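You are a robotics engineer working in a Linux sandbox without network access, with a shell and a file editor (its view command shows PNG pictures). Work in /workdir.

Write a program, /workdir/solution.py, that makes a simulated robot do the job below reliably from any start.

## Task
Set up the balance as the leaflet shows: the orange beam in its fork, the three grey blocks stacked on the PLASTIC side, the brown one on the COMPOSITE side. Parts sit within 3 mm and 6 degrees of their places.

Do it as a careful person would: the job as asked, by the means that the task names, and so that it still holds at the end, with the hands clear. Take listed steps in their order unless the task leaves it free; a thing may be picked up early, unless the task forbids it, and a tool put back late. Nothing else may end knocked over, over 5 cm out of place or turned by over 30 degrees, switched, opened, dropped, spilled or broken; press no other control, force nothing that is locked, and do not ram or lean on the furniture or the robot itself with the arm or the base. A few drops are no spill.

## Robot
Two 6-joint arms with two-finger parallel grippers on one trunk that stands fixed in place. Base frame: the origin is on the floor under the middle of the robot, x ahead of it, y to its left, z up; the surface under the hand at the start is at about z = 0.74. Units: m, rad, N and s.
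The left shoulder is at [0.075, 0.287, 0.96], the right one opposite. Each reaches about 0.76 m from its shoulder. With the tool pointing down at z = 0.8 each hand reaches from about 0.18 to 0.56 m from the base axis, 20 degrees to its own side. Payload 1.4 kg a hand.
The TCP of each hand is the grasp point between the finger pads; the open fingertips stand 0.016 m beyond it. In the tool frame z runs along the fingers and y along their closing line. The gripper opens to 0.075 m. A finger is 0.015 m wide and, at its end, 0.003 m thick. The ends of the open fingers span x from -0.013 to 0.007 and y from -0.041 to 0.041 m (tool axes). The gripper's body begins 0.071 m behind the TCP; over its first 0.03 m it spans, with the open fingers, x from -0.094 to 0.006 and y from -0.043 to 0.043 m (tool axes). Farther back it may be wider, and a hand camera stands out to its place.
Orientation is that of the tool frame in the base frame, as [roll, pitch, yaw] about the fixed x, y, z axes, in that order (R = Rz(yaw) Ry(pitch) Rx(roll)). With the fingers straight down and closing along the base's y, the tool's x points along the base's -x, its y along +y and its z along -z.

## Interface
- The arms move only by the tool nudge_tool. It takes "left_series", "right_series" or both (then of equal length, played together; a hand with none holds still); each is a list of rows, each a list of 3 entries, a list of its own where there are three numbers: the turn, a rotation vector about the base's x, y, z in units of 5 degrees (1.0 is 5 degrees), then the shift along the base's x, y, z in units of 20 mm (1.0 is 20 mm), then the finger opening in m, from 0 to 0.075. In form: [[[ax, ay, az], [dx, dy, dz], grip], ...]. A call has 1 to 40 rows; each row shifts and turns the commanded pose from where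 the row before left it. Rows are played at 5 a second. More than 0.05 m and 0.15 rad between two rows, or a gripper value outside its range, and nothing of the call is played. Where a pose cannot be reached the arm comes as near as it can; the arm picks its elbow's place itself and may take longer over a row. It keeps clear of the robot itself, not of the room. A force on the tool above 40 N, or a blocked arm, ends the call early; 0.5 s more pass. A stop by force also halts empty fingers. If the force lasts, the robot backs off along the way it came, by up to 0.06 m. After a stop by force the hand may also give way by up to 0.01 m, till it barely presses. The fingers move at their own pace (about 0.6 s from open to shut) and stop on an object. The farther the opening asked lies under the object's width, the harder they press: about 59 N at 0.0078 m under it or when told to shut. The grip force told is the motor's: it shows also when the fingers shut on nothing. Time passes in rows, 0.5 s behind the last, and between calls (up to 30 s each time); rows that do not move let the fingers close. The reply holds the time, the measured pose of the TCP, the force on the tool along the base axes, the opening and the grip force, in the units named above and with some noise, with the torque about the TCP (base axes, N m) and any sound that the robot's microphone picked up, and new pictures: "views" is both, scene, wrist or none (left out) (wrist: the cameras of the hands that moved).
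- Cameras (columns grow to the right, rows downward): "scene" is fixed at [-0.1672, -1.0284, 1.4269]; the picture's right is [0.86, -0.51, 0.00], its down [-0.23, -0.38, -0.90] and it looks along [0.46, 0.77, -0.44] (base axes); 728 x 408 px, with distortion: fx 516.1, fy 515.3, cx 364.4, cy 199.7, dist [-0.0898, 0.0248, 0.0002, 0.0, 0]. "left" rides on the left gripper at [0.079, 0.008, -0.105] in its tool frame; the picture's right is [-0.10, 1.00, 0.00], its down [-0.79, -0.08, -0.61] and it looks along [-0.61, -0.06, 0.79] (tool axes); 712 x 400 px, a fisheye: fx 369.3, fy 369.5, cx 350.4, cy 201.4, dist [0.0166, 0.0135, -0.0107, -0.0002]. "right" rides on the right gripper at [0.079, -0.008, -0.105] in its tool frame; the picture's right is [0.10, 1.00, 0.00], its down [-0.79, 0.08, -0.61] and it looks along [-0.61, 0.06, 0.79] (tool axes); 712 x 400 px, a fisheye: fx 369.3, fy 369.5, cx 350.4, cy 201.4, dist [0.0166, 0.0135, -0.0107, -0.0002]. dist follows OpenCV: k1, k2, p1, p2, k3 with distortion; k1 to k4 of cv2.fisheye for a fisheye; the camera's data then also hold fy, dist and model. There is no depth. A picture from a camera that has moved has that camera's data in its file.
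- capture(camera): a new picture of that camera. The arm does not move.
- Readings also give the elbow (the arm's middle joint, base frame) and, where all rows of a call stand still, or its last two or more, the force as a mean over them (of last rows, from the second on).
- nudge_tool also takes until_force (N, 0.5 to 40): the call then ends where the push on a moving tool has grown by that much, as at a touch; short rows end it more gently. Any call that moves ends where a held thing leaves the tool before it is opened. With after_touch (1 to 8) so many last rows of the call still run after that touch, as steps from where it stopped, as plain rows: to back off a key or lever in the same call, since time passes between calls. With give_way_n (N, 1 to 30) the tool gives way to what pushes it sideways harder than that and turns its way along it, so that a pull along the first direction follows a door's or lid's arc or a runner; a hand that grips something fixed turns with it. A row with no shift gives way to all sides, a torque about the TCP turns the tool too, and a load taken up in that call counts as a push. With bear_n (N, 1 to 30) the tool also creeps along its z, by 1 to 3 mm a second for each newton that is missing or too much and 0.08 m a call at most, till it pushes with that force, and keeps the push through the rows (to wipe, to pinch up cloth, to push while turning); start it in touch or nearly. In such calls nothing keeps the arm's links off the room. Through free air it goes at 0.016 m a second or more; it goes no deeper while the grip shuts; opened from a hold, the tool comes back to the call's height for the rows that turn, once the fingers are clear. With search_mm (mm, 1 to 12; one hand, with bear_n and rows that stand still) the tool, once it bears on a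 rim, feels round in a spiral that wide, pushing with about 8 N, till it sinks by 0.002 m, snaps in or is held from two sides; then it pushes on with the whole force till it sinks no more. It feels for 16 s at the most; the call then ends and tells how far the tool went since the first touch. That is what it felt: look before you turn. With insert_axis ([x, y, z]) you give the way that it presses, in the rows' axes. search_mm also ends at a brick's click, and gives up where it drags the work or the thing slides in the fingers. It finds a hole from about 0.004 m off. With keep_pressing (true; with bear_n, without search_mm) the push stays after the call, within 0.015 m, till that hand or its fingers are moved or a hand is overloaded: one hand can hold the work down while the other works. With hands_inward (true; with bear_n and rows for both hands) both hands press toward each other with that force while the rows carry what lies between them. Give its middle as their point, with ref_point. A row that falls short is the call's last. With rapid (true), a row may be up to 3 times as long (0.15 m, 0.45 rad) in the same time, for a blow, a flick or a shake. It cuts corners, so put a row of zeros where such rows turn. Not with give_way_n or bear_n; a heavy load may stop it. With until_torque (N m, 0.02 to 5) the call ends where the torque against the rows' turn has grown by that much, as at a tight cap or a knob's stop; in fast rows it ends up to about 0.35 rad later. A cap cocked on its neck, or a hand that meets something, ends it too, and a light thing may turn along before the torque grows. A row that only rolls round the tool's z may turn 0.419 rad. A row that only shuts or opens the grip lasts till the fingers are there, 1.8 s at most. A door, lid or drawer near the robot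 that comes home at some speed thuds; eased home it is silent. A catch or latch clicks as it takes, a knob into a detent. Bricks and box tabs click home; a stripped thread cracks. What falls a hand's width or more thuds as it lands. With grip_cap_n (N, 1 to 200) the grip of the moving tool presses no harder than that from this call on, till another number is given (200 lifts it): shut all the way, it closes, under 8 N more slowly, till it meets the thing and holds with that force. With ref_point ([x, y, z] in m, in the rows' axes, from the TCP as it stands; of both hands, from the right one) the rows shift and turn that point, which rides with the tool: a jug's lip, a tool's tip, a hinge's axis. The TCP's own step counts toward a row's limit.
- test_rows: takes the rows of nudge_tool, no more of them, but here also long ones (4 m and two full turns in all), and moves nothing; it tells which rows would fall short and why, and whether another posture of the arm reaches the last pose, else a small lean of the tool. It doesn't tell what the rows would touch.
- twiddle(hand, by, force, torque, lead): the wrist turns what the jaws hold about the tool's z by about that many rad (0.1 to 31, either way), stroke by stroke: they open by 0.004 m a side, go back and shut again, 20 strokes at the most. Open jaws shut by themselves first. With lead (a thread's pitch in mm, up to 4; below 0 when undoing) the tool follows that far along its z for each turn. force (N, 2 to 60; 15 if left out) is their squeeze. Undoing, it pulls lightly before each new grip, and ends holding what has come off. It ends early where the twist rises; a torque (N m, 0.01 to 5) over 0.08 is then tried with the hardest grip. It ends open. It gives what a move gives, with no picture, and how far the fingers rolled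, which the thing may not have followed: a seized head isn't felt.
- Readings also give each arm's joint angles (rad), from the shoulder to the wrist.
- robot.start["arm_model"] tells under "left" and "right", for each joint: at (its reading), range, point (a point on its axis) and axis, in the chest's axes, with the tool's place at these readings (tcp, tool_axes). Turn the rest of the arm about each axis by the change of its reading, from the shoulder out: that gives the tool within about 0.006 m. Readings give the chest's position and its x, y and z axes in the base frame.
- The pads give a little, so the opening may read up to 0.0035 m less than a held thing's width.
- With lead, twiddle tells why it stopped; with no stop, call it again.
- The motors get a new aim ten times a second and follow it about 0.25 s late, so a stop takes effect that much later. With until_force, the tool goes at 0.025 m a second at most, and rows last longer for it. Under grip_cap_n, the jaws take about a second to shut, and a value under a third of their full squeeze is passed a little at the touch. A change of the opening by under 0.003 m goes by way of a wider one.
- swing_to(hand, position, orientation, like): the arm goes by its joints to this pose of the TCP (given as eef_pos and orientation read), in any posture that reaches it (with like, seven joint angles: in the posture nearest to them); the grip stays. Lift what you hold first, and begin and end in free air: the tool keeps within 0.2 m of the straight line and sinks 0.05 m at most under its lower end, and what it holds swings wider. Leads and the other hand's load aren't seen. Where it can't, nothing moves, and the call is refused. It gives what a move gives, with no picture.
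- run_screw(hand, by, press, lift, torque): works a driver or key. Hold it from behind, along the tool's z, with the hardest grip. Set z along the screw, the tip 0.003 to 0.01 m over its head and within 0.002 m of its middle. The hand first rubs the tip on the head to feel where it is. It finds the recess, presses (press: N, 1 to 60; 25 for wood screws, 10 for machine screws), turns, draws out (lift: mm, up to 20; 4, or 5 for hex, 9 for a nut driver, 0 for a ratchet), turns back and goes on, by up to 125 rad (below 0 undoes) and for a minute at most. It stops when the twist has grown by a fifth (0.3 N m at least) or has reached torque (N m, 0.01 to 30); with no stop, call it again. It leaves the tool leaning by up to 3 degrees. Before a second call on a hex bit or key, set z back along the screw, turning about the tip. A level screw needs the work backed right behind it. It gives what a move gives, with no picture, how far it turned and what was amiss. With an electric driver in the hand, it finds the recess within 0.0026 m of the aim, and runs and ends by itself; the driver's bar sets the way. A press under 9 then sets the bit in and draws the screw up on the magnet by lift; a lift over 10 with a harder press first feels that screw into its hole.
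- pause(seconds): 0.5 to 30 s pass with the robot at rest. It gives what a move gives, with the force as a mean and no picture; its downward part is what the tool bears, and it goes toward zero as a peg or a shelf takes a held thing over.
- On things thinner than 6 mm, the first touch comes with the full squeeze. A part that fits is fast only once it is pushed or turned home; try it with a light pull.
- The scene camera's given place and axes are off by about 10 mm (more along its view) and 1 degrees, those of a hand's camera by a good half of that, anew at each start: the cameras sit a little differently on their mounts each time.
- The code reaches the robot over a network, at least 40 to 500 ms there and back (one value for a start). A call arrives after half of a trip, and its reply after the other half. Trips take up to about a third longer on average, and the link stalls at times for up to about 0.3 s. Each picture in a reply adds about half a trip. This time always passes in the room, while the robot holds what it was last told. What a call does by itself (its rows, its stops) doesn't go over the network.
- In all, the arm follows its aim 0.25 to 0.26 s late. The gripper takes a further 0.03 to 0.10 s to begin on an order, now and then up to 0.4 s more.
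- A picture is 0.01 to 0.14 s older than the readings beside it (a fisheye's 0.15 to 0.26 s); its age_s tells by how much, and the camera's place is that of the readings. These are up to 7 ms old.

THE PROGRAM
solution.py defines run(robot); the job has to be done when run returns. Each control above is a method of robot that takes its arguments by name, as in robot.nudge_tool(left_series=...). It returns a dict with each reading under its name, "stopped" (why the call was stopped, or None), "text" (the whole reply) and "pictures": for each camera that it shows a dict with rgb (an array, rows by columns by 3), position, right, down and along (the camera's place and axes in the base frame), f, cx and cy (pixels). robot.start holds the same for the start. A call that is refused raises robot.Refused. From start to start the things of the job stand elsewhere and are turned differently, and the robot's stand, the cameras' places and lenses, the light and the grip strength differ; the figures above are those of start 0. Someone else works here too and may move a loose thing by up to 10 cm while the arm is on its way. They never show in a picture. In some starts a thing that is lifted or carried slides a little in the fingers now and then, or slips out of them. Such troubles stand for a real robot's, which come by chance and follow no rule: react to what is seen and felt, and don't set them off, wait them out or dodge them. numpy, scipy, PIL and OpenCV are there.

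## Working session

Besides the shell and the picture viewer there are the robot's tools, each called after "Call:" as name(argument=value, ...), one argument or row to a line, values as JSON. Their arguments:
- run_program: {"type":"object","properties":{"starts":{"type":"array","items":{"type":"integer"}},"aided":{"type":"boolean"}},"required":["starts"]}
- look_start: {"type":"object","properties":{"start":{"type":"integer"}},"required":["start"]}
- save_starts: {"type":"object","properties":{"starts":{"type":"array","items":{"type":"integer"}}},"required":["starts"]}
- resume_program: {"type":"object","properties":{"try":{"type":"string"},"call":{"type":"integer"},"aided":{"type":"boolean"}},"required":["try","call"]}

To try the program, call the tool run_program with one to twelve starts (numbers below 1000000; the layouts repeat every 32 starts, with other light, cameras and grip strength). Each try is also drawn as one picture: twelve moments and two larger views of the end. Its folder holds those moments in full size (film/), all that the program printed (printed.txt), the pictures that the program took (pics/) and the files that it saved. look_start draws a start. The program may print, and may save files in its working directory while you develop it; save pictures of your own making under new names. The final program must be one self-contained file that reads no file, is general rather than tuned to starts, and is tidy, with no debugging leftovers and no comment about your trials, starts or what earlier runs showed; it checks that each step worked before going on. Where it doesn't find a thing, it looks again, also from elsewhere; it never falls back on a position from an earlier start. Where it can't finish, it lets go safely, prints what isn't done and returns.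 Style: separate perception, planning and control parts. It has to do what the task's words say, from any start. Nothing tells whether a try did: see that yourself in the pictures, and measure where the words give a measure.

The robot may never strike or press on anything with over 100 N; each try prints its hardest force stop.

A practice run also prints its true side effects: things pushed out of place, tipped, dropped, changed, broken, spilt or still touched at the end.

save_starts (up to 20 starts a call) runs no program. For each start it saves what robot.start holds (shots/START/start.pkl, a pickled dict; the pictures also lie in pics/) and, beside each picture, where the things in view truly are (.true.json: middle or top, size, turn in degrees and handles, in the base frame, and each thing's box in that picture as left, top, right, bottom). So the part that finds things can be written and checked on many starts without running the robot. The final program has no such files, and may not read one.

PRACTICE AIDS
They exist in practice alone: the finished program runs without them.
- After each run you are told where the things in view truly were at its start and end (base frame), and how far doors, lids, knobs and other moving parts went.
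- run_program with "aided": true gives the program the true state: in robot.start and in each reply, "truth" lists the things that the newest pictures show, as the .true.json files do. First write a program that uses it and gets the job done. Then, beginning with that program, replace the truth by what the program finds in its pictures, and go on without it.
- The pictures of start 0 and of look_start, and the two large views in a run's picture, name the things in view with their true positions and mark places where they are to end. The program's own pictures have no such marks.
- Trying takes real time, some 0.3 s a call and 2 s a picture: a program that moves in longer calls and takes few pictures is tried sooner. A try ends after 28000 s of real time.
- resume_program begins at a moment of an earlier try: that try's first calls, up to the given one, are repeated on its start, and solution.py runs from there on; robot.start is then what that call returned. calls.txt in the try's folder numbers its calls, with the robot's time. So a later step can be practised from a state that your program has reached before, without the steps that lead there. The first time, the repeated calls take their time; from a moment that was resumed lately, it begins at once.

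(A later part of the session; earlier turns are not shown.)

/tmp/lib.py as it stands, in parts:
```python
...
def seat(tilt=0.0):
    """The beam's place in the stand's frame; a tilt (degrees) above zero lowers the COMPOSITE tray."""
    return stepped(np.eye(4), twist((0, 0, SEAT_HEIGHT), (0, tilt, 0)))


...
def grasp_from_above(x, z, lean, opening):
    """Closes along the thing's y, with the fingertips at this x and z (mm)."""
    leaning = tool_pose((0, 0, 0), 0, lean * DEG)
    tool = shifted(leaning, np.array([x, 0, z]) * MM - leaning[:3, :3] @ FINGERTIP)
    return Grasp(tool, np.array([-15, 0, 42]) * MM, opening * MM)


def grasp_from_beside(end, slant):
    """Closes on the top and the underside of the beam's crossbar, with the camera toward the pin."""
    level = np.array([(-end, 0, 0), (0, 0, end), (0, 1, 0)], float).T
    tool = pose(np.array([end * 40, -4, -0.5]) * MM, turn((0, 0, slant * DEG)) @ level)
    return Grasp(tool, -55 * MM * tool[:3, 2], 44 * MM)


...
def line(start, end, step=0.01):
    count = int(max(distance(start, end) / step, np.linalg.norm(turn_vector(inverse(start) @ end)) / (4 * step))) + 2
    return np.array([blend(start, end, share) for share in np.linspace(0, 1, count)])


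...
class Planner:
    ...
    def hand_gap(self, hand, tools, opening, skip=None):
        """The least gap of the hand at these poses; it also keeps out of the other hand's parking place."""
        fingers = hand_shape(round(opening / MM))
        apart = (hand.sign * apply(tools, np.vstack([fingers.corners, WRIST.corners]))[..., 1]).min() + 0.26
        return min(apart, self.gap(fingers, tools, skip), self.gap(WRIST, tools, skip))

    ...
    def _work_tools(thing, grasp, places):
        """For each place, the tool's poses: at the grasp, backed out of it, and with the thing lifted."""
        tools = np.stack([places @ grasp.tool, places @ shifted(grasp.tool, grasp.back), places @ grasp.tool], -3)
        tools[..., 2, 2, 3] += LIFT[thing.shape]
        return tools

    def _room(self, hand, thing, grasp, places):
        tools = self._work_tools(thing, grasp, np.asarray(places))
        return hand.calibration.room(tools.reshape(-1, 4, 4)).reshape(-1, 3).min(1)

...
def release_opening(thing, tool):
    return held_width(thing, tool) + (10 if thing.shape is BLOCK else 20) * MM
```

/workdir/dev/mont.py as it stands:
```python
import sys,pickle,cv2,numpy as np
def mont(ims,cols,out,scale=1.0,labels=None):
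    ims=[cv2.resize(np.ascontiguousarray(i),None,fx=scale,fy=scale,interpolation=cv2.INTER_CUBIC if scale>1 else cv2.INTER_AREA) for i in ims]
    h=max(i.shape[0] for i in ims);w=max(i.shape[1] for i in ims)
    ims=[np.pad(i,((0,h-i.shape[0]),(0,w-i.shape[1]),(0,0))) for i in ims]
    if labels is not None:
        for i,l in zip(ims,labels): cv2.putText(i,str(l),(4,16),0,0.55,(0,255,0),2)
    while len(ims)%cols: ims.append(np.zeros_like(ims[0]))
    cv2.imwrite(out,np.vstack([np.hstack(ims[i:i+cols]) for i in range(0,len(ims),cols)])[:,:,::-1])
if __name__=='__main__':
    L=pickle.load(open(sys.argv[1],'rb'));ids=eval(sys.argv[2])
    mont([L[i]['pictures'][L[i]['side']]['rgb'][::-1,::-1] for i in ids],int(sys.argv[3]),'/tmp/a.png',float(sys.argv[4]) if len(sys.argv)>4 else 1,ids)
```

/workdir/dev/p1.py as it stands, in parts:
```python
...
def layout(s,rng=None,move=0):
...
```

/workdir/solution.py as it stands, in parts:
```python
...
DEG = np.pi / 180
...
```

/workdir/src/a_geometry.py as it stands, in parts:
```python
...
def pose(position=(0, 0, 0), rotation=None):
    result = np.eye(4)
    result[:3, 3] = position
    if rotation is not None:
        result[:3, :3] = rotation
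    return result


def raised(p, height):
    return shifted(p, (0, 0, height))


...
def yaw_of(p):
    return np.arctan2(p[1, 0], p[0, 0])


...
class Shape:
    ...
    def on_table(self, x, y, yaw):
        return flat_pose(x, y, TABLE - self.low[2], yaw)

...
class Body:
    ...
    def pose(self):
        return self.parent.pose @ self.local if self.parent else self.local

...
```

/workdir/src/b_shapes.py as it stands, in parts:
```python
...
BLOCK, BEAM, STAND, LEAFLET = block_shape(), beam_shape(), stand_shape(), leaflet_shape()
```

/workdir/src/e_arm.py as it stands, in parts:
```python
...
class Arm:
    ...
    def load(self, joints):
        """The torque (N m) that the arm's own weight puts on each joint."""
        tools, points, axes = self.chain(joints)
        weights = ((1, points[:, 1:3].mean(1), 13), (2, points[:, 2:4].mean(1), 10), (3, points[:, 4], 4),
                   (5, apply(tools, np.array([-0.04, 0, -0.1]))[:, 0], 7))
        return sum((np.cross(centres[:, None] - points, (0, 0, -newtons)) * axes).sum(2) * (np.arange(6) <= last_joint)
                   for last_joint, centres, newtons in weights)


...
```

```bash
cd /workdir; cat src/g_plan.py; cat dev/p1.py dev/dbg.py
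```

```text
# ======================================================================================================================
# Planning: grasps, places to set things down, and ways between them
# ======================================================================================================================

# tool: the tool's pose in the thing's frame; back: the way out in that frame; opening: of the fingers on the way in.
Grasp = collections.namedtuple("Grasp", "tool back opening")
Pick = collections.namedtuple("Pick", "hand thing grasp turned")  # turned: the thing's frame for the grasp, in its own


def grasp_from_above(x, z, lean, opening):
    """Closes along the thing's y, with the fingertips at this x and z (mm)."""
    leaning = tool_pose((0, 0, 0), 0, lean * DEG)
    tool = shifted(leaning, np.array([x, 0, z]) * MM - leaning[:3, :3] @ FINGERTIP)
    return Grasp(tool, np.array([-15, 0, 42]) * MM, opening * MM)


def grasp_from_beside(end, slant):
    """Closes on the top and the underside of the beam's crossbar, with the camera toward the pin."""
    level = np.array([(-end, 0, 0), (0, 0, end), (0, 1, 0)], float).T
    tool = pose(np.array([end * 40, -4, -0.5]) * MM, turn((0, 0, slant * DEG)) @ level)
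    return Grasp(tool, -55 * MM * tool[:3, 2], 44 * MM)


# In the order of preference. Only a block that is held near one end, by leaning fingers, gets past the beam's leg.
GRASPS = {
    BLOCK: [grasp_from_above(x, -1.5, lean, opening) for opening in (70, 57)
            for x, lean in ((-28, 35), (-8, 5), (-5, 20), (-28, 15), (0, 35))],
    BEAM: [grasp_from_above(-58, -9, lean, 44) for lean in (15, 30, 0)]
    + [grasp_from_beside(end, slant) for slant in (0, 15, -15) for end in (-1, 1)]
    + [grasp_from_above(x, -9, lean, 44) for x, lean in ((-70, 35), (-35, 30), (35, 20))],
}
SKEWS = {BLOCK: (0, 14, -14), BEAM: (0,)}  # degrees; a block turns into line as the fingers close
LIFT = {BLOCK: 0.025, BEAM: 0.045}         # how far a thing goes straight up from its place
HALF_TURN = np.diag([-1.0, -1.0, 1.0, 1.0])


def line(start, end, step=0.01):
    count = int(max(distance(start, end) / step, np.linalg.norm(turn_vector(inverse(start) @ end)) / (4 * step))) + 2
    return np.array([blend(start, end, share) for share in np.linspace(0, 1, count)])


def arc(hand, start, end, level, step=0.012):
    """Poses from start to end: round the shoulder with the load kept level, or else straight by the joints."""
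    centre = np.r_[hand.arm.points[0, :2], 0]

    def polar(tool):
        x, y, z = tool[:3, 3] - centre
        bearing, heading = np.arctan2(y, x), np.arctan2(-tool[1, 0], -tool[0, 0])
        return np.r_[np.hypot(x, y), bearing, z, wrapped(heading - bearing), turn_vector(inverse(tool_pose((0, 0, 0), heading)) @ tool)]

    def cartesian(radius, bearing, z, heading, *tilt):
        return stepped(tool_pose(centre + (radius * np.cos(bearing), radius * np.sin(bearing), z), bearing + heading), (0, 0, 0, *tilt))

    joints = hand.arm.solve([start, end])
    count = int(max(distance(start, end), np.abs(joints[1] - joints[0]).max() / 4) / step) + 2
    if level:
        return np.array([cartesian(*row) for row in np.linspace(polar(start), polar(end), count)])
    return hand.arm.chain(np.linspace(*joints, count))[0]


class Planner:
    WORK_ROOM, WAY_ROOM = 0.1, 0.02      # rad that the joints keep in hand
    WORK_GAP, WAY_GAP = 2.5 * MM, 0.016  # what the hand and its load keep clear by
    HIGH = 0.97                          # above this nothing stands round the table

    def __init__(self, scene, hands):
        self.scene, self.hands = scene, hands

    def _free_ground(self):
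        """The corners of the area over which the hands may work low: where the things stand, and toward the robot."""
        footprint = self.scene.footprint
        if self.scene.one("beam") is None and self.scene.one("leaflet") is None:
            return np.array([0.16, -0.7]), np.array([0.6, 0.7])
        right = footprint[:, 1].min() - (0.025 if self.scene.one("leaflet") else 0.07)
        return np.array([0.16, right]), footprint.max(0) + (0.03, 0.1)

    def gap(self, shape, poses, skip=None, table=True):
        """The least gap between the shape at these poses and the room, leaving out one thing and what that bears."""
        points, (low, high) = apply(poses, shape.corners).reshape(-1, 3), self._free_ground()
        inside = np.maximum(np.c_[points[:, :2] - low, high - points[:, :2]].min(1), points[:, 2] - self.HIGH)
        gaps = [inside.min(), points[:, 2].min() - TABLE if table else 1.0]
        return min(gaps + [thing.shape.clearance(shape, inverse(thing.pose) @ poses)
                           for thing in self.scene.present if skip not in thing.lineage])

    def hand_gap(self, hand, tools, opening, skip=None):
        """The least gap of the hand at these poses; it also keeps out of the other hand's parking place."""
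        fingers = hand_shape(round(opening / MM))
        apart = (hand.sign * apply(tools, np.vstack([fingers.corners, WRIST.corners]))[..., 1]).min() + 0.26
        return min(apart, self.gap(fingers, tools, skip), self.gap(WRIST, tools, skip))

    @staticmethod
    def _work_tools(thing, grasp, places):
        """For each place, the tool's poses: at the grasp, backed out of it, and with the thing lifted."""
        tools = np.stack([places @ grasp.tool, places @ shifted(grasp.tool, grasp.back), places @ grasp.tool], -3)
        tools[..., 2, 2, 3] += LIFT[thing.shape]
        return tools

    def _room(self, hand, thing, grasp, places):
        tools = self._work_tools(thing, grasp, np.asarray(places))
        return hand.calibration.room(tools.reshape(-1, 4, 4)).reshape(-1, 3).min(1)

    def can_work(self, hand, thing, grasp, place, opening):
        """Whether the hand can take the thing from this place, or leave it there, with its fingers opened so far."""
        if self._room(hand, thing, grasp, [place])[0] < self.WORK_ROOM:
            return False
        at, back, lifted = self._work_tools(thing, grasp, place)
        return self.hand_gap(hand, np.vstack([line(at, back), line(at, lifted)]), opening, thing) > self.WORK_GAP

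    def final_place(self, hand, thing, grasp, goal):
        """The goal, either way round, as the hand can reach it with this grasp; else None."""
        opening = release_opening(thing, grasp.tool)
        return next((place for place in (goal, goal @ HALF_TURN)
                     if self.can_work(hand, thing, grasp, raised(place, 3 * MM), opening)), None)

    def _spots(self, thing):
        """Poses of the thing on free parts of the table."""
        hull = ConvexHull(self.scene.footprint)
        grid = itertools.product(*np.linspace(hull.min_bound, hull.max_bound, 36).T[:, ::1], np.arange(0, 360, 15) * DEG)
        spots = np.array([thing.shape.on_table(*spot) for spot in grid])
        corners = apply(spots, thing.shape.corners[np.isclose(thing.shape.corners[:, 2], thing.shape.low[2])])[..., :2]
        return spots[(corners @ hull.equations[:, :2].T + hull.equations[:, 2]).max((1, 2)) < 0.01]

    def waiting_place(self, hand, thing, grasp, goal):
        """A place on the table where this grasp can leave the thing and from where some hand can take it to the goal."""
        spots = self._spots(thing)
        rooms = self._room(hand, thing, grasp, spots)
        spots, rooms = spots[rooms > self.WORK_ROOM], rooms[rooms > self.WORK_ROOM]
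        finals = [(other, last) for other in self.hands for last in GRASPS[thing.shape]
                  if goal is not None and self.final_place(other, thing, last, goal) is not None]
        detours = np.linalg.norm(spots[:, :2, 3] - thing.pose[:2, 3], axis=1)
        options = [] if finals else [(min(room, 0.3) - detour, spot, None) for room, detour, spot in zip(rooms, detours, spots)]
        for (other, last), turned in itertools.product(finals[:4] if len(spots) else [], (np.eye(4), HALF_TURN)):
            both = np.minimum(rooms, self._room(other, thing, last, spots @ turned))
            options += [(min(both[k], 0.3) - 0.5 * detours[k], spots[k], (other, thing, last, spots[k] @ turned, last.opening))
                        for k in np.flatnonzero(both > self.WORK_ROOM + 0.05)]
        for _, spot, onward in sorted(options, key=lambda option: -option[0])[:4000]:
            if (self.gap(thing.shape, spot[None], thing, table=False) > 0.018
                    and self.can_work(hand, thing, grasp, spot, grasp.opening) and (onward is None or self.can_work(*onward))):
                return spot
        return None

    def picks(self, thing):
        """The ways to take the thing from where it is, best first."""
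        for skew, grasp in itertools.product(SKEWS[thing.shape], GRASPS[thing.shape]):
            pivot = pose(grasp.tool[:3, 3])
            ways = [(hand, half @ pivot @ flat_pose(0, 0, 0, skew * DEG) @ inverse(pivot))
                    for hand in self.hands if hand.calibration.begun for half in (np.eye(4), HALF_TURN)]
            for hand, turned in sorted(ways, key=lambda way: -self._room(way[0], thing, grasp, [thing.pose @ way[1]])[0]):
                if self.can_work(hand, thing, grasp, thing.pose @ turned, grasp.opening):
                    yield Pick(hand, thing, grasp, turned)

    def choose_pick(self, things, goal):
        """A way to take one of the things straight to the goal, or else to a place from where it can go on."""
        picks = [pick for thing in things for pick in self.picks(thing)]
        direct = (pick for pick in picks if goal is not None and self.final_place(*pick[:3], goal) is not None)
        relayed = (pick for pick in picks if self.waiting_place(*pick[:3], goal) is not None)
        return next(itertools.chain(direct, relayed), None)

    def _way_gap(self, hand, tools, opening):
        load = next(iter(self.scene.borne_by(hand.tool)), None)
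        gap = self.hand_gap(hand, tools, opening, load)
        return min(gap, self.gap(load.shape, tools @ load.local, load)) if load else gap

    def _above(self, hand, tool, height, inward):
        """The pose brought up to the height and toward the shoulder, by at least so far and as far as its reach needs."""
        way = unit((hand.arm.points[0] - tool[:3, 3]) * (1, 1, 0))
        lifted = raised(tool, max(0.0, height - tool[2, 3]))
        poses = [shifted(lifted, way * (inward + more)) for more in (0, 0.03, 0.06, 0.1, 0.15)]
        return next((p for p, room in zip(poses, hand.calibration.room(poses)) if room > 0.06), tool)

    def route(self, hand, goal, opening):
        """The poses of a low, free way from the tool to the goal; else None."""
        start = hand.tool.pose
        ends = np.array([start, goal])
        gap = min(self.WAY_GAP, self._way_gap(hand, ends, opening) - 1 * MM)
        room = min(self.WAY_ROOM, hand.calibration.room(ends).min() - 0.01)
        for rise, inward, level in sorted(itertools.product((0, 0.025, 0.05, 0.08, 0.12, 0.17, 0.22), (0, 0.05, 0.1, 0.17), (True, False)),
                                          key=lambda way: way[0] + 0.7 * way[1] + 0.08 * (not way[2])):
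            height = min(start[2, 3], goal[2, 3]) + rise
            first, last = (self._above(hand, end, height, inward) for end in ends)
            tools = np.vstack([line(start, first), arc(hand, first, last, level), line(last, goal)])
            if hand.calibration.room(tools).min() > room and self._way_gap(hand, tools, opening) > gap:
                return tools
        return None


def held_width(thing, tool):
    """How thick the thing is between the fingers of a tool at this pose in its frame."""
    if thing.shape is BLOCK:
        return BLOCK_SIZE[np.abs(tool[:3, 1]).argmax()] * MM
    return (21 if abs(tool[2, 1]) > 0.7 else 9.4) * MM


def release_opening(thing, tool):
    return held_width(thing, tool) + (10 if thing.shape is BLOCK else 20) * MM
from dbg import *
import json
globals().update(load('g'))
class FH:
    def __init__(s,st,side,rng=None):
        s.side=side;s.sign=1 if side=='left' else -1;s.arm=Arm(st,side);s.calibration=Calibration(s.arm);s.calibration.begun=True
        if rng is not None: s.calibration.errors=rng.normal(size=20)*Calibration.SIZES*np.r_[.4,.4,.4,1,1,.6,[.4]*6,[.5]*6,.4,.4]
        s.park=tool_pose((0.29,s.sign*0.39,1.0));s.tool=Body(hand_shape(75),s.park)
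def layout(s,rng=None,move=0):
    T={}
    for c in ['scene','left','right']:
        for t in json.load(open(f'/workdir/shots/{s}/pics/000_{c}.true.json'))['things']: T[(t['name'],tuple(t['centre']))]=t
    T=list(T.values());sc=Scene();S=[t for t in T if 'stand' in t['name']]
    S=S[0]['centre'] if S else (0.627,-0.01)
    sc._add(Body(STAND,STAND.on_table(*S[:2],-np.pi/2),name='stand'))
    Lf=[t['centre'] for t in T if 'leaf' in t['name']];Lf=Lf[0] if Lf else (S[0]+0.1,S[1]-0.385)
    sc._add(Body(LEAFLET,LEAFLET.on_table(Lf[0]-0.0945,Lf[1],-np.pi/2),name='leaflet'))
    for t in T:
        n={'orange beam':'beam','plastic block':'grey','composite block':'brown'}.get(t['name'])
        if n: sc._add(Body(SHAPES[n],SHAPES[n].on_table(*t['centre'][:2],(t['yaw']+(90 if n!='beam' else 0))*DEG),name=n))
    st=pickle.load(open(f'/workdir/shots/{s}/start.pkl','rb'))
    return sc,[FH(st,k,rng) for k in('left','right')]
def sim(s,rng=None):
    sc,H=layout(s,rng);P=Planner(sc,H);out=[];t0=time.time()
    for name,par,loc in (('beam','stand',seat()),('brown','beam',tray_place(1)),*[('grey','beam',tray_place(-1,k)) for k in range(3)]):
        par=sc.one(par);goal=par.pose@loc;txt=''
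        for hop in range(3):
            pk=P.choose_pick([t for t in sc.named(name) if t.parent is None],goal)
            if pk is None: txt+='NOPICK';break
            h,t,g,tu=pk;gi=[x is g for x in GRASPS[t.shape]].index(True);t.local=t.local@tu
            def go(T,op):
                r=P.route(h,T,op);h.tool.local=T
                return '!' if r is None else ''
            txt+=f'{h.side[0]}{gi}'+('s' if abs(tu[0,1])>.01 else '')+go(t.pose@shifted(g.tool,g.back),g.opening)
            h.tool.local=t.pose@g.tool;t.attach(h.tool);h.tool.local=raised(h.tool.local,LIFT[t.shape])
            pl=P.final_place(h,t,g,goal);fin=pl is not None
            if not fin: pl=P.waiting_place(h,t,g,goal)
            if pl is None: txt+='NOPLACE';break
            txt+=go(raised(pl@g.tool,LIFT[t.shape]),held_width(t,g.tool))
            h.tool.local=pl@g.tool;t.attach(None);h.tool.local=pl@shifted(g.tool,g.back);txt+=go(h.park,g.opening)
            if fin: t.local=goal;t.attach(par);break
            txt+='>'
        else: txt+='LOOP'
        out.append(txt)
        if 'NO' in txt:
            if name=='beam': t=sc.one('beam');t.local=goal;t.parent=None;t.attach(par)
        if name=='brown': sc.one('beam').local=seat(4.4)
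    print(s,sc.one('stand').pose[:2,3],' '.join(out),round(time.time()-t0),flush=True)
if __name__=='__main__':
    for s in eval(sys.argv[1]): sim(s,np.random.default_rng(s+int(sys.argv[2])) if len(sys.argv)>2 else None)
import sys,pickle,glob,os,time
sys.path.insert(0,'/workdir/dev')
from mont import mont
import numpy as np,cv2
np.set_printoptions(precision=2,suppress=True,linewidth=200)
G={}
def load(upto='z'):
    names=[n for n in sorted(os.listdir('/workdir/src')) if n[0]<=upto]
    src=''.join(open(f'/workdir/src/{n}').read() for n in names);open('/tmp/lib.py','w').write(src)
    exec(compile(src,'/tmp/lib.py','exec'),G);return G
def overlay(view,bodies,z=2,crop=None,gamma=0.8,reach=2):
    im=cv2.resize(np.clip(255*(view.rgb.clip(0)/255.)**gamma,0,255).astype(np.uint8),None,fx=z,fy=z,interpolation=cv2.INTER_CUBIC);U=[]
    for b in bodies:
        idx,lk,u,n=G['visible_edges'](view,b,bodies)
        if not len(idx): continue
        f,w=G['find_edges'](view,lk,u,n,reach)
        u=(u+.5)*z-.5
        if crop is b or (isinstance(crop,list) and b in crop): U.append(u)
        for p,ok in zip(u,(w>0)&(np.abs(f)<1)): cv2.circle(im,(int(p[0]*16),int(p[1]*16)),int(6+3*z),(0,255,0) if ok else (255,0,255),-1,cv2.LINE_AA,4)
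    if U:
        U=np.vstack(U);a=np.maximum(U.min(0)-20,0).astype(int);b=(U.max(0)+20).astype(int);im=im[a[1]:b[1],a[0]:b[0]]
    return im[::-1,::-1]
def campose(pic):
    from scipy.spatial.transform import Rotation
    M=np.eye(4);M[:3,:3]=Rotation.from_matrix(np.array([pic['right'],pic['down'],pic['along']]).T).as_matrix();M[:3,3]=pic['position'];return M
def toolpose(r,side):
    from scipy.spatial.transform import Rotation
    M=np.eye(4);M[:3,:3]=Rotation.from_euler('xyz',r[side+'_orientation']).as_matrix();M[:3,3]=r[side+'_eef_pos'];return M
def mmdeg(t): return np.r_[t[:3]*1e3,np.degrees(t[3:])]
```

```bash
cd /workdir; sed -i 's/apply(tools, np.array(\[-0.04, 0, -0.1\]))/apply(tools, np.array([[-0.04, 0, -0.1]]))/' src/e_arm.py; git add -A src dev/*.py >/dev/null 2>&1; git commit -qm "perception and planner" ; (OMP_NUM_THREADS=1 timeout 550 python dev/p1.py "range(0,32,2)" > /tmp/p1a.txt 2>&1 &  OMP_NUM_THREADS=1 timeout 550 python dev/p1.py "range(1,32,2)" > /tmp/p1b.txt 2>&1; wait); cat /tmp/p1a.txt /tmp/p1b.txt
```

```text
0 [0.53 0.14] l0 r1s>r0 l0 l0s l1 12
2 [ 0.58 -0.01] l4 r0 l0 l0 r0>l0 12
4 [ 0.53 -0.06] NOPICK r0 r0 r0 l0 22
6 [ 0.63 -0.01] l4 r0 l0 l0 r0>l0 12
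8 [0.48 0.04] l0 r0 l0s r0>l0 l1 18
10 [0.63 0.09] NOPICK r0 l0 r0>l0 r0>l0 15
12 [0.58 0.14] NOPICK r0 l0 l0 r0>l0 21
14 [ 0.53 -0.01] l1 r0 l0 r0>l0 r0>l0 24
16 [0.53 0.04] NOPICK r0 l0 l0 l2 11
18 [0.63 0.09] NOPICK r0 l0 l0 r0>l0 17
20 [ 0.63 -0.06] l3 r0 l0 r0>l0 r0>l0 16
22 [ 0.53 -0.01] l1 r0 l0 l0 r0>l0 15
24 [0.58 0.04] NOPICK r0 l0 l0 r0>l0 25
26 [ 0.58 -0.01] l4 r0 l0 r0>l0 r0>l0 17
28 [ 0.53 -0.01] l1 r0 l0 l0 r0>l0 12
30 [ 0.58 -0.01] l0>l8 r0 l0 r0>l0 r0>l0 17
1 [0.63 0.04] l4 r0 l0 r0>l0 r0>l0 14
3 [ 0.48 -0.06] l1 r1>r0 r0 r0s l1>r0 21
5 [ 0.48 -0.06] l1 r0 l0 r0 l0 10
7 [0.48 0.04] l0 r1>l0 r0>l0 r0>l0 l1 25
9 [0.53 0.09] l0 r0 l0s l0 r0>l0 18
11 [0.53 0.04] l1 r0 l0s l0 r1>l0 14
13 [0.48 0.04] l0 r1>r0 l0 l0 r1>l0 25
15 [0.53 0.09] l0 r1>l0 l0 l0 r0>l0 21
17 [0.63 0.09] l4 r0 l0 r0>l0 r0>l0 16
19 [0.63 0.04] l4 r0 l0 r0>l0 l4s 12
21 [0.58 0.04] NOPICK r0 l0 l0 r0>l0 21
23 [0.63 0.14] l6 r0>l0 l0 l0 r0>l0 16
25 [ 0.63 -0.01] l4 r0 l0 r0>l0 r0s>l0 14
27 [0.53 0.04] l1 l0 l0 r0>l0 r0>l0 17
29 [0.48 0.14] l0 r0 l0 l0 r0>l0 14
31 [ 0.58 -0.06] l4 r0 l0 r0>l0 r0>l0 13bash: git: command not found
```

View /workdir/start0/pics/000_scene.png

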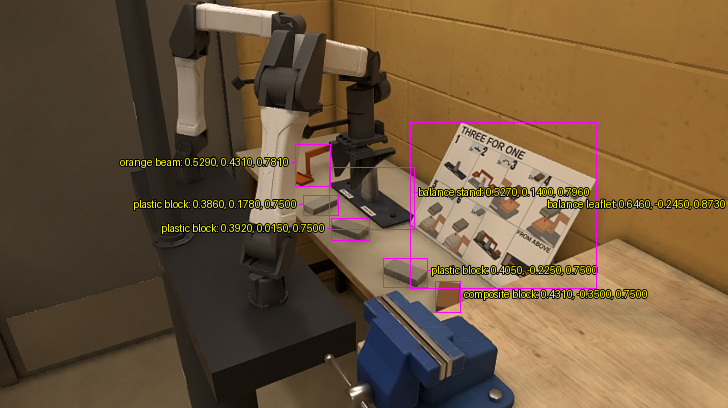

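```bash
cd /workdir; cat > dev/p2.py <<'E'
from p1 import *
for s in eval(sys.argv[1]):
    sc,H=layout(s);P=Planner(sc,H);b=sc.one('beam');goal=sc.one('stand').pose@seat()
    print(s,'stand',sc.one('stand').pose[:2,3],'beam',None if b is None else (b.pose[:2,3],round(np.degrees(yaw_of(b.pose)))))
    if b is None: continue
    h=H[0]
    for gi,g in enumerate(GRASPS[BEAM]):
        o=[]
        for half in (np.eye(4),HALF_TURN):
            pl=b.pose@half;at,back,lifted=P._work_tools(b,g,pl)
            o+=[P._room(h,b,g,[pl])[0],1e3*P.hand_gap(h,np.vstack([line(at,back),line(at,lifted)]),g.opening,b)]
        for half in (np.eye(4),HALF_TURN):
            pl=raised(goal@half,.003);at,back,lifted=P._work_tools(b,g,pl)
            o+=[P._room(h,b,g,[pl])[0],1e3*P.hand_gap(h,np.vstack([line(at,back),line(at,lifted)]),release_opening(b,g.tool),b)]
        print('  ',gi,np.array(o))
E
python dev/p2.py "[4,10,12,16,18,21,24]"
```

```text
4 stand [ 0.53 -0.06] beam (array([0.53, 0.31]), -129)
   0 [ -1.85  30.     0.6   30.    -0.35  17.41  -0.35 -22.04]
   1 [ -1.73  27.84   0.83  30.    -0.35  27.41  -0.42 -48.43]
   2 [-0.25 30.    0.35 30.   -0.35  9.23 -0.35  9.23]
   3 [  -0.01  -62.75   -1.2   -29.52   -0.11   15.4    -1.27 -130.5 ]
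   4 [  -2.83   24.5    -1.22 -135.25    0.4    15.65   -1.26 -130.5 ]
   5 [  -0.22    0.09   -1.21  -75.66    0.05   11.74   -1.27 -141.34]
   6 [  -2.76   -1.3    -1.22 -161.8     0.17   -9.77   -1.26 -118.57]
   7 [   0.04 -106.66   -1.19   16.4    -0.21   11.12   -1.27 -118.57]
   8 [  -2.86    7.23   -1.22  -87.26    0.2    11.45   -1.27 -141.34]
   9 [ -1.68  16.39   0.89  30.     0.09  30.    -0.49 -66.63]
   10 [ -1.76  30.     0.83  30.    -0.35   8.7   -0.42 -25.43]
   11 [-0.23 30.    0.53 30.   -0.35 10.78 -0.35 10.78]
10 stand [0.63 0.09] beam (array([0.54, 0.47]), -66)
   0 [-0.22 30.   -0.35 30.   -0.35 17.41 -0.35 17.41]
   1 [-0.35 19.14 -0.35 30.   -0.35 27.41 -0.35 27.41]
   2 [-0.12 30.   -0.19 30.   -0.35  9.23 -0.35  9.23]
   3 [  -3.06   22.06   -1.23  -87.44   -0.12   15.4    -1.27 -149.5 ]
   4 [  -3.04   24.5    -1.23  -19.11    0.19   15.65   -1.27 -149.5 ]
   5 [  -3.02   24.5    -1.23  -60.89   -0.05   11.74   -1.27 -160.34]
   6 [  -3.     24.5    -1.22  -57.53    0.39   11.12   -1.27 -137.57]
   7 [  -3.06   18.75   -1.23  -90.75   -0.11   11.12   -1.27 -137.57]
   8 [  -3.06   24.5    -1.23  -44.45    0.05   11.45   -1.27 -160.34]
   9 [-0.35  2.51 -0.35 30.   -0.35 30.   -0.38 30.  ]
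   10 [-0.35 30.   -0.35 30.   -0.35  8.7  -0.35  8.7 ]
   11 [-0.16 30.   -0.25 30.   -0.35 10.78 -0.35 10.78]
12 stand [0.58 0.14] beam (array([0.59, 0.47]), -124)
   0 [-0.51 30.    0.17 30.   -0.35 17.41 -0.35 17.41]
   1 [-0.6  30.    0.68 30.   -0.35 27.41 -0.35 27.41]
   2 [-0.45 30.   -0.35 30.   -0.35  9.23 -0.35  9.23]
   3 [   0.18  -41.08   -1.21  -59.06   -2.84   15.4    -1.27 -130.5 ]
   4 [  -0.14   24.5    -1.23 -153.     -0.06   15.65   -1.26 -130.5 ]
   5 [   0.26   24.5    -1.22  -98.55   -2.91   11.74   -1.27 -141.34]
   6 [  -2.9    24.5    -1.24 -171.93    0.12   11.12   -1.26 -118.57]
   7 [  -1.14  -91.7    -1.2    -0.72   -2.89   11.12   -1.27 -118.57]
   8 [  -0.85   24.5    -1.23 -111.87   -0.2    11.45   -1.26 -141.34]
   9 [-0.64 15.12  0.85 30.   -0.35 30.   -0.39 30.  ]
   10 [-0.58 30.    0.55 30.   -0.35  8.7  -0.35  8.7 ]
   11 [-0.45 30.   -0.35 30.   -0.35 10.78 -0.35 10.78]
16 stand [0.53 0.04] beam (array([0.6 , 0.39]), 115)
   0 [-0.35 17.32 -0.35 30.   -0.1  17.41 -0.35 17.41]
   1 [-0.35  6.17 -0.35 20.14  0.31 27.41 -0.41 27.41]
   2 [-0.35 30.   -0.35 30.   -0.35  9.23 -0.35  9.23]
   3 [  -1.23 -200.5    -3.04   24.5    -3.02   15.4    -1.27 -127.65]
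   4 [  -1.23 -151.14   -3.1     9.5     0.08   15.65   -1.26 -127.65]
   5 [  -1.23 -194.09   -3.06   24.5    -3.09   11.74   -1.26 -138.5 ]
   6 [  -1.23 -103.71    0.07    9.5     0.28   11.12   -1.25 -115.72]
   7 [  -1.23 -200.5    -3.09   24.5    -3.     11.12   -1.27 -115.72]
   8 [  -1.23 -177.94   -2.96    9.5    -0.1    11.45   -1.26 -138.5 ]
   9 [-0.35 -1.53 -0.35  3.64  0.41 30.   -0.47 30.  ]
   10 [-0.35 15.89 -0.35 30.    0.24  8.7  -0.4   8.7 ]
   11 [-0.35 30.   -0.35 30.   -0.35 10.78 -0.35 10.78]
18 stand [0.63 0.09] beam (array([0.62, 0.44]), -132)
   0 [-0.57 25.63 -0.35 30.   -0.35 17.41 -0.35 17.41]
   1 [-0.65  7.97  0.56 30.   -0.35 27.41 -0.35 27.41]
   2 [-0.51 30.   -0.35 30.   -0.35  9.23 -0.35  9.23]
   3 [  -0.06  -75.16   -1.22  -27.32   -0.12   15.4    -1.27 -149.5 ]
   4 [  -0.01   24.5    -1.24 -139.74    0.19   15.65   -1.27 -149.5 ]
   5 [   0.41  -15.81   -1.22  -77.29   -0.05   11.74   -1.27 -160.34]
   6 [  -0.19   24.5    -1.24 -170.77    0.39   11.12   -1.27 -137.57]
   7 [  -1.15 -114.89   -1.21   15.12   -0.11   11.12   -1.27 -137.57]
   8 [  -1.09   -7.51   -1.23  -87.82    0.05   11.45   -1.27 -160.34]
   9 [-0.68 -4.21  0.76 30.   -0.35 30.   -0.38 30.  ]
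   10 [-0.63 23.36  0.4  30.   -0.35  8.7  -0.35  8.7 ]
   11 [-0.51 30.   -0.35 30.   -0.35 10.78 -0.35 10.78]
21 stand [0.58 0.04] beam (array([0.61, 0.3 ]), 10)
   0 [  0.43  30.    -0.94 -27.33  -0.35  17.41  -0.35  17.41]
   1 [  0.95  30.    -0.96 -56.26  -0.35  27.41  -0.37  12.49]
   2 [-0.35 30.   -0.92 -0.2  -0.35  9.23 -0.35  9.23]
   3 [  -1.19  -40.9    -1.22 -181.26   -3.     15.4    -1.27 -119.31]
   4 [  -1.23    4.74   -1.17 -152.09    0.19   15.65   -1.26 -119.31]
   5 [  -1.2    -9.38   -0.17 -176.38   -0.09   11.74   -1.27 -130.15]
   6 [  -1.23  -71.92   -0.76 -125.3     0.36   11.12   -1.26 -107.38]
   7 [  -1.18    9.5    -1.22 -169.97   -2.97   11.12   -1.27 -107.38]
   8 [  -1.22   12.32   -1.18 -163.75    0.03   11.45   -1.27 -130.15]
   9 [  1.15  30.    -0.97 -74.19  -0.35  30.    -0.43   5.86]
   10 [  0.81  30.    -0.96 -39.52  -0.35   8.7   -0.37   8.7 ]
   11 [-0.35 30.   -0.92 30.   -0.35 10.78 -0.35 10.78]
24 stand [0.58 0.04] beam (array([0.52, 0.42]), 122)
   0 [-0.03 30.    0.4  30.   -0.35 17.41 -0.35 17.41]
   1 [-0.35 30.    0.42 27.82 -0.35 27.41 -0.37 27.41]
   2 [ 0.14 30.    0.32 30.   -0.35  9.23 -0.35  9.23]
   3 [  -1.22  -85.76   -2.83    2.74   -0.21   15.4    -1.27 -130.5 ]
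   4 [  -1.21  -32.1    -2.86   24.5     0.19   15.65   -1.26 -130.5 ]
   5 [  -1.22  -47.45   -2.86   24.5    -0.1    11.74   -1.27 -141.34]
   6 [  -1.21  -85.3    -0.14   23.12    0.36   11.12   -1.26 -118.57]
   7 [  -1.22 -101.6    -2.88  -13.1    -0.24   11.12   -1.27 -118.57]
   8 [  -1.22  -33.47   -2.9    24.5     0.03   11.45   -1.27 -141.34]
   9 [-0.39 30.    0.39 12.38 -0.35 30.   -0.43 30.  ]
   10 [-0.35 30.    0.46 30.   -0.35  8.7  -0.37  8.7 ]
   11 [ 0.17 30.    0.42 30.   -0.35 10.78 -0.35 10.78]
```

```bash
cd /workdir; cat > dev/p3.py <<'E'
from p1 import *
sc,H=layout(24);P=Planner(sc,H);b=sc.one('beam');h=H[0]
print(h.arm.links,h.arm.points,h.arm.range,h.arm.wrist)
xs=np.arange(0.40,0.72,0.03);ys=np.arange(0.2,0.55,0.04);yaws=np.arange(0,360,5)
above=[grasp_from_above(-58,-9,l,44) for l in (15,30)]
beside=[grasp_from_beside(e,s) for s in (0,15,-15,30,-30) for e in (1,-1)]
for x in xs:
    row=''
    for y in ys:
        sp=np.array([BEAM.on_table(x,y,a*DEG) for a in yaws])
        ra=np.max([P._room(h,b,g,sp@hf) for g in above for hf in (np.eye(4),HALF_TURN)],0)
        rb=P._room(h,b,beside[2],sp)
        m=np.minimum(ra,rb);k=m.argmax()
        row+=f'{m[k]:5.2f}@{yaws[k]:3d}({rb.max():5.2f}) '
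    print(round(x,2),row)
for s in range(32):
    sc,H=layout(s);goal=raised(sc.one('stand').pose@seat(),.003)
    print(s,goal[:2,3],sc.one('beam').pose[:2,3],round(np.degrees(yaw_of(sc.one('beam').pose)))%180,np.array([P._room(H[0],b,g,[goal])[0] for g in beside]),np.array([P._room(H[1],b,g,[goal])[0] for g in beside]).max().round(2),sc.footprint.max(0))
E
python dev/p3.py
```

```text
[0.02 0.26 0.25 0.07] [[0.06 0.3  0.92]
 [0.08 0.29 0.96]
 [0.15 0.24 1.21]
 [0.36 0.11 1.21]
 [0.39 0.09 1.13]
 [0.36 0.11 1.1 ]] [[-2.58  3.02]
 [-1.54  2.06]
 [ 0.03  3.05]
 [-1.54  1.54]
 [ 0.03  3.11]
 [-2.06  2.06]] [-0.04  0.   -0.17]
0.4 -0.06@175(-0.06)  0.00@185( 0.00)  0.00@190( 0.00) -0.02@195(-0.02)  0.00@205( 0.00) -0.04@210(-0.04) -0.09@215(-0.09) -0.09@335(-0.09) -0.03@340(-0.03) 
0.43 -0.12@290(-0.12) -0.15@180(-0.15) -0.09@190(-0.09) -0.11@195(-0.11) -0.13@200(-0.13) -0.13@320(-0.13) -0.10@325(-0.10) -0.02@335(-0.02)  0.00@335( 0.00) 
0.46 -0.02@295(-0.02) -0.02@300(-0.02) -0.03@305(-0.03) -0.04@310(-0.04) -0.04@315(-0.04) -0.02@320(-0.02)  0.01@325( 0.01)  0.05@330( 0.05)  0.08@335( 0.08) 
0.49  0.03@295( 0.03)  0.03@300( 0.03)  0.03@305( 0.03)  0.03@310( 0.03)  0.04@315( 0.04)  0.05@320( 0.05)  0.06@325( 0.06)  0.08@325( 0.08)  0.15@330( 0.15) 
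0.52  0.10@290( 0.10)  0.08@295( 0.08)  0.07@300( 0.07)  0.07@305( 0.07)  0.08@310( 0.08)  0.11@315( 0.11)  0.14@320( 0.14)  0.16@325( 0.16)  0.18@325( 0.18) 
0.55  0.18@290( 0.18)  0.17@295( 0.17)  0.16@300( 0.16)  0.17@305( 0.17)  0.17@310( 0.17)  0.17@315( 0.17)  0.17@320( 0.17)  0.23@320( 0.23)  0.25@325( 0.25) 
0.58  0.25@290( 0.25)  0.23@295( 0.23)  0.21@300( 0.21)  0.20@305( 0.20)  0.21@305( 0.21)  0.24@310( 0.24)  0.27@315( 0.27)  0.26@320( 0.26)  0.17@330( 0.33) 
0.61  0.20@295( 0.28)  0.26@295( 0.27)  0.24@300( 0.28)  0.23@305( 0.29)  0.22@310( 0.30)  0.21@315( 0.29)  0.20@320( 0.32)  0.10@325( 0.36)  0.07@215( 0.37) 
0.64  0.09@185( 0.38)  0.05@190( 0.38)  0.08@305( 0.36)  0.12@310( 0.34)  0.08@200( 0.35)  0.08@205( 0.39)  0.09@210( 0.38)  0.11@215( 0.42)  0.14@220( 0.40) 
0.67  0.13@190( 0.40)  0.14@190( 0.40)  0.13@195( 0.41)  0.12@200( 0.43)  0.11@205( 0.38)  0.14@205( 0.42)  0.18@210( 0.39)  0.15@215( 0.36)  0.04@210( 0.36) 
0.7  0.02@180( 0.39)  0.09@190( 0.39)  0.11@195( 0.36)  0.10@195( 0.38)  0.10@200( 0.41)  0.05@200( 0.37) -0.07@200( 0.35) -0.35@205( 0.37) -0.35@205( 0.35) 
0 [0.53 0.14] [0.53 0.43] 16 [-3.01 -2.99 -0.   -3.02 -3.05 -3.03  0.14 -3.   -2.98 -3.  ] 0.37 [0.71 0.52]
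1 [0.63 0.04] [0.68 0.39] 130 [ 0.32 -0.05  0.33  0.05  0.16 -0.06 -0.35  0.21  0.07  0.01] 0.37 [0.82 0.54]
2 [ 0.58 -0.01] [0.64 0.39] 127 [ 0.34 -0.1   0.3   0.03  0.16 -0.16 -0.35  0.16  0.04 -0.12] 0.33 [0.77 0.54]
3 [ 0.48 -0.06] [0.47 0.3 ] 133 [ 0.31 -0.23  0.1  -0.05  0.11 -2.86 -1.25 -0.95 -0.05 -2.83] 0.13 [0.66 0.45]
4 [ 0.53 -0.06] [0.53 0.31] 51 [ 0.4  -0.11  0.17  0.05  0.2  -0.21 -1.19  0.01  0.05 -0.22] 0.23 [0.71 0.46]
5 [ 0.48 -0.06] [0.54 0.33] 179 [ 0.31 -0.23  0.1  -0.05  0.11 -2.86 -1.25 -0.95 -0.05 -2.83] 0.13 [0.7  0.38]
6 [ 0.63 -0.01] [0.6  0.39] 143 [ 0.4   0.04 -0.35  0.16  0.28  0.   -0.35  0.24  0.17  0.05] 0.41 [0.79 0.52]
7 [0.48 0.04] [0.41 0.37] 105 [-0.01 -2.85  0.19 -2.84 -0.21 -2.82 -1.15 -0.16 -2.85 -2.87] 0.25 [0.66 0.53]
8 [0.48 0.04] [0.34 0.25] 88 [-0.01 -2.98  0.19 -2.95 -0.21 -2.95 -1.15 -0.16 -2.85 -2.99] 0.25 [0.66 0.4 ]
9 [0.53 0.09] [0.47 0.46] 117 [-0.06 -3.05  0.14 -2.99 -2.98 -3.06  0.08 -3.03 -3.08 -3.01] 0.39 [0.71 0.62]
10 [0.63 0.09] [0.54 0.47] 114 [ 0.19 -0.12  0.39 -0.05  0.05 -0.11  0.19  0.1  -0.02 -0.01] 0.38 [0.79 0.63]
11 [0.53 0.04] [0.56 0.37] 33 [ 0.08 -2.83  0.28 -0.23 -0.09 -2.78  0.02 -0.05 -0.22 -2.85] 0.33 [0.71 0.49]
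12 [0.58 0.14] [0.59 0.47] 56 [-0.06 -2.84  0.12 -2.91 -0.2  -2.89  0.22 -0.15 -0.27 -0.2 ] 0.4 [0.76 0.63]
13 [0.48 0.04] [0.46 0.35] 170 [-0.01 -2.85  0.19 -2.84 -0.21 -2.82 -1.15 -0.16 -2.85 -2.87] 0.24 [0.63 0.42]
14 [ 0.53 -0.01] [0.5  0.26] 10 [ 0.23 -2.96  0.23 -0.1   0.05 -2.88 -0.03  0.07 -0.09 -2.91] 0.25 [0.71 0.33]
15 [0.53 0.09] [0.55 0.41] 167 [-0.06 -2.93  0.14 -2.84 -2.98 -2.94  0.08 -0.18 -2.86 -2.81] 0.39 [0.71 0.5 ]
16 [0.53 0.04] [0.6  0.39] 115 [ 0.08 -3.02  0.28 -3.09 -0.1  -3.    0.02 -0.05 -2.99 -3.05] 0.33 [0.71 0.55]
17 [0.63 0.09] [0.67 0.41] 139 [ 0.19 -0.12  0.39 -0.05  0.05 -0.11  0.18  0.1  -0.02 -0.01] 0.38 [0.82 0.54]
18 [0.63 0.09] [0.62 0.44] 48 [ 0.19 -0.12  0.39 -0.05  0.05 -0.11  0.19  0.1  -0.02 -0.01] 0.38 [0.79 0.59]
19 [0.63 0.04] [0.61 0.41] 143 [ 0.32 -0.05  0.33  0.05  0.16 -0.06 -0.35  0.21  0.07  0.01] 0.37 [0.79 0.54]
20 [ 0.63 -0.06] [0.72 0.28] 89 [-0.32  0.15 -0.35  0.28  0.4   0.09 -0.35  0.17  0.3   0.11] 0.46 [0.79 0.43]
21 [0.58 0.04] [0.61 0.3 ] 10 [ 0.19 -3.    0.36 -0.09  0.03 -2.97  0.09  0.08 -0.08 -0.17] 0.44 [0.77 0.38]
22 [ 0.53 -0.01] [0.55 0.26] 169 [ 0.23 -0.25  0.23 -0.1   0.05 -2.88 -0.03  0.07 -0.09 -2.91] 0.25 [0.71 0.34]
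23 [0.63 0.14] [0.68 0.53] 112 [ 0.08 -3.04  0.26 -0.12 -0.04 -3.08  0.29  0.   -0.09 -0.01] 0.38 [0.79 0.69]
24 [0.58 0.04] [0.52 0.42] 122 [ 0.19 -0.21  0.36 -0.1   0.03 -0.24  0.09  0.07 -0.08 -0.17] 0.44 [0.76 0.58]
25 [ 0.63 -0.01] [0.7  0.36] 101 [ 0.4   0.04 -0.35  0.16  0.28  0.   -0.35  0.24  0.17  0.05] 0.41 [0.79 0.52]
26 [ 0.58 -0.01] [0.56 0.29] 143 [ 0.34 -0.1   0.3   0.03  0.16 -0.16 -0.35  0.16  0.04 -0.12] 0.33 [0.76 0.43]
27 [0.53 0.04] [0.48 0.4 ] 146 [ 0.08 -2.83  0.28 -0.24 -0.1  -2.78  0.02 -0.05 -0.22 -2.85] 0.33 [0.71 0.53]
28 [ 0.53 -0.01] [0.49 0.3 ] 15 [ 0.23 -0.25  0.23 -0.1   0.05 -0.33 -0.03  0.07 -0.09 -0.3 ] 0.25 [0.71 0.39]
29 [0.48 0.14] [0.49 0.46] 165 [-0.33 -2.79 -0.11 -2.84 -2.68 -2.83  0.05 -2.82 -2.8  -2.8 ] 0.39 [0.66 0.54]
30 [ 0.58 -0.01] [0.62 0.32] 171 [ 0.34 -0.1   0.3   0.03  0.16 -0.16 -0.35  0.16  0.04 -0.12] 0.33 [0.78 0.39]
31 [ 0.58 -0.06] [0.62 0.29] 121 [ 0.35  0.01 -0.35  0.16  0.3  -0.06 -0.35  0.09  0.17 -0.05] 0.34 [0.74 0.44]
```

```bash
cd /workdir; cat dev/s1.py dev/s3.py dev/ex8.py; ls runs
```

```text
from dbg import *
globals().update(load())
class Eye:
    def __init__(s,st,side):
        s.side=side;s.arm=Arm(st,side);s.cal=Calibration(s.arm);s.tool=Body(hand_shape(75),np.eye(4));s.nom=inverse(toolpose(st,side))@campose(st['pictures'][side]);s.cam=Body(None,s.nom,s.tool);s.known=False
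    def view(s,l):
        p=l['pictures'][s.side];s.reading=campose(p)@inverse(s.nom);s.tool.shape=hand_shape(round(l['opening']*1e3));s.tool.local=s.cal.tool(s.reading);return View(p,s.cam)
    def mount(s,v):
        fits=[]
        for dx in(-6,0,6):
            for dy in (-6,0,6):
                s.cam.local=stepped(s.nom,twist((dx,dy,0)));fits.append(Fit(v,[s.tool],[s.tool],{s.cam:(s.nom,spread((3.5,3.5,6),0.35))},(14,8,5,3,2)))
        f=max(fits,key=lambda f:f.merit);set_poses(f.poses);return f
if __name__=='__main__':
  for s in (0,3,8,10,13,17,20,21,23,25,28,31):
    L,st,th=pickle.load(open(f'runs/011_start{s}/ex8.pkl','rb'))
    E={k:Eye(st,k) for k in('left','right')}
    for k,e in E.items():
        for l in [dict(st,opening=0.075)]+[l for l in L if l['side']==k and l['opening']>0][:3]:
            f=e.mount(e.view(l));print(s,k,l.get('tag'),mmdeg(twist_between(e.nom,e.cam.local)),f.seen[e.tool],round(f.match[e.tool],2))
from s1 import *
class H(Eye):
    def picture(s):
        s.v=s.view(s.l);return s.v
    calibration=property(lambda s:s.cal)
TR=[]
Scene.trace=lambda s,t,f,sh:TR.append(f'{t.name}:{f.match[t]:.2f}/{sh:.1f}')
def build(s,n=99,verbose=False):
    L,st,th=pickle.load(open(f'runs/011_start{s}/ex8.pkl','rb'))
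    E={k:H(st,k) for k in('left','right')}
    for k,e in E.items(): e.mount(e.view([l for l in L if l['side']==k][0]))
    sc=Scene();out=[]
    for i,l in enumerate(L[:n]):
        e=E[l['side']];e.l=l;t=time.time();TR.clear();e.view(l);pred=e.tool.local;had=list(sc.things)
        seen=sc.observe(e)
        if verbose: print(s,i,l['side'][0],mmdeg(twist_between(pred,e.tool.local)).round(1),' '.join(f'{x.name[:2]}{sc.last.match[x]:.2f}' for x in seen if x in sc.last.match),'|',' '.join(TR),'LOST' if set(had)-set(sc.things) else '',round(time.time()-t,1))
        out.append((e.v,e,e.tool.local,e.tool.shape))
    return sc,th,out,E
if __name__=='__main__':
  for s in eval(sys.argv[1]):
    sc,th,out,E=build(s,verbose=len(sys.argv)>2)
    S=[x for x in th if 'stand' in x['name']][0];W=STAND.on_table(*S['centre'][:2],-np.pi/2)@inverse(sc.one('stand').pose)
    print(s,'missing',sc.missing(),[(t.name[:2],round(min(np.linalg.norm((W@t.pose)[:2,3]-x['centre'][:2]) for x in th)*1e3)) for t in sc.things])
    for e in E.values(): print('    ',(e.cal.errors/np.maximum(e.cal.SIZES,1e-9)).round(1))

import pickle
class H:
    def __init__(s,robot,side):
        s.robot=robot;s.side=side;s.arm=Arm(robot.start,side);s.read(robot.start);s.aim=s.reading;s.opening=0.075
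    def read(s,r):
        s.reading=pose(r[s.side+'_eef_pos'],Rotation.from_euler('xyz',r[s.side+'_orientation']).as_matrix());s.joints=np.array(r[s.side+'_joint angles'])[JOINTS]
    def go(s,*goals):
        rows=[]
        for G in goals:
            q0,q1=s.arm.solve([s.aim,G])[0];n=int(np.ceil(max(np.abs(q1-q0).max()/0.08,distance(s.aim,G)/0.025)))+2
            for P in list(s.arm.chain(q0+(q1-q0)*(0.5-0.5*np.cos(np.pi*np.arange(1,n)/n))[:,None])[0])+[G]:
                dp=P[:3,3]-s.aim[:3,3];dr=turn_vector(P@inverse(s.aim));k=int(max(np.linalg.norm(dp)/0.049,np.linalg.norm(dr)/0.149))+1
                rows+=[[list(dr/k/(5*DEG)),list(dp/k/0.02),s.opening]]*k;s.aim=P
        rows+=[[[0,0,0],[0,0,0],s.opening]]*2
        for i in range(0,len(rows),40):
            r=s.robot.nudge_tool(**{s.side+'_series':rows[i:i+40]},views='none');s.read(r)
        if distance(s.aim,s.reading)>0.02: print('far',r['text'][:300])
    def look(s,tag):
        r=s.robot.capture(camera=s.side);LOG.append(dict(r,side=s.side,tag=tag,opening=s.opening));return r
LOG=[]
def run(robot):
    L,R=H(robot,'left'),H(robot,'right');things={}
    def note(r):
        for t in r['truth']['things'] if isinstance(r['truth'],dict) else r['truth']: things[(t['name'],tuple(t['centre']))]=t
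    note(robot.start)
    park={L:tool_pose((0.30,0.40,1.02)),R:tool_pose((0.30,-0.38,1.02))}
    R.go(park[R]);L.go(park[L])
    for h,ys in((L,(0.45,0.25,0.05)),(R,(-0.42,-0.24,-0.06))):
        note(h.look('park'));h.opening=0.0
        for y in ys: h.go(tool_pose((0.36,y,1.02)));note(h.look('survey'))
        h.opening=0.075;h.go(park[h])
    S=[t for t in things.values() if 'stand' in t['name']][0]['centre']
    for h,sg in((L,1),(R,-1)):
        G=[('stand',tool_pose((S[0]-0.12,S[1]+sg*0.06,0.92),-sg*0.2,25*DEG)),('stand',tool_pose((S[0]-0.10,S[1]+sg*0.10,0.93),-sg*0.9,15*DEG))]
        for t in things.values():
            if 'block' in t['name'] or ('beam' in t['name'] and sg>0):
                c=np.array(t['centre']);a=(t['yaw']+90)*DEG;best=None
                for hd in(a,a+np.pi):
                    u=np.array([np.cos(hd),np.sin(hd),0]);p=c-0.06*u;p[2]=0.86 if 'beam' in t['name'] else 0.83
                    if 'beam' in t['name']: p+=0.125*np.cross((0,0,1),u)
                    T=tool_pose(p,hd,25*DEG);room=h.arm.solve([T])[1][0]
                    if room>0.1 and u[0]>-0.2 and p[0]<S[0]-0.1+(1 if 'beam' in t['name'] else 0) and abs(p[1]-S[1]+0.05)<0.42 and (best is None or room>best[0]): best=room,T
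                if best: G.append((t['name'],best[1]))
        for tag,T in G[:5]:
            up=shifted(T,(0,0,0.96-T[2,3]))
            if h.arm.solve([T,up])[1].min()<0.05: continue
            h.go(up,T);h.look(tag);h.go(up)
        h.go(park[h])
    pickle.dump((LOG,robot.start,list(things.values())),open('ex8.pkl','wb'))
002_start1
004_start7
005_start7
006_start1
007_start1
008_start1
009_start1
009_start2
009_start3
010_start0
010_start1
010_start10
010_start11
010_start2
010_start3
010_start4
010_start5
010_start6
010_start7
010_start8
010_start9
011_start0
011_start10
011_start13
011_start17
011_start20
011_start21
011_start23
011_start25
011_start28
011_start3
011_start31
011_start8
```

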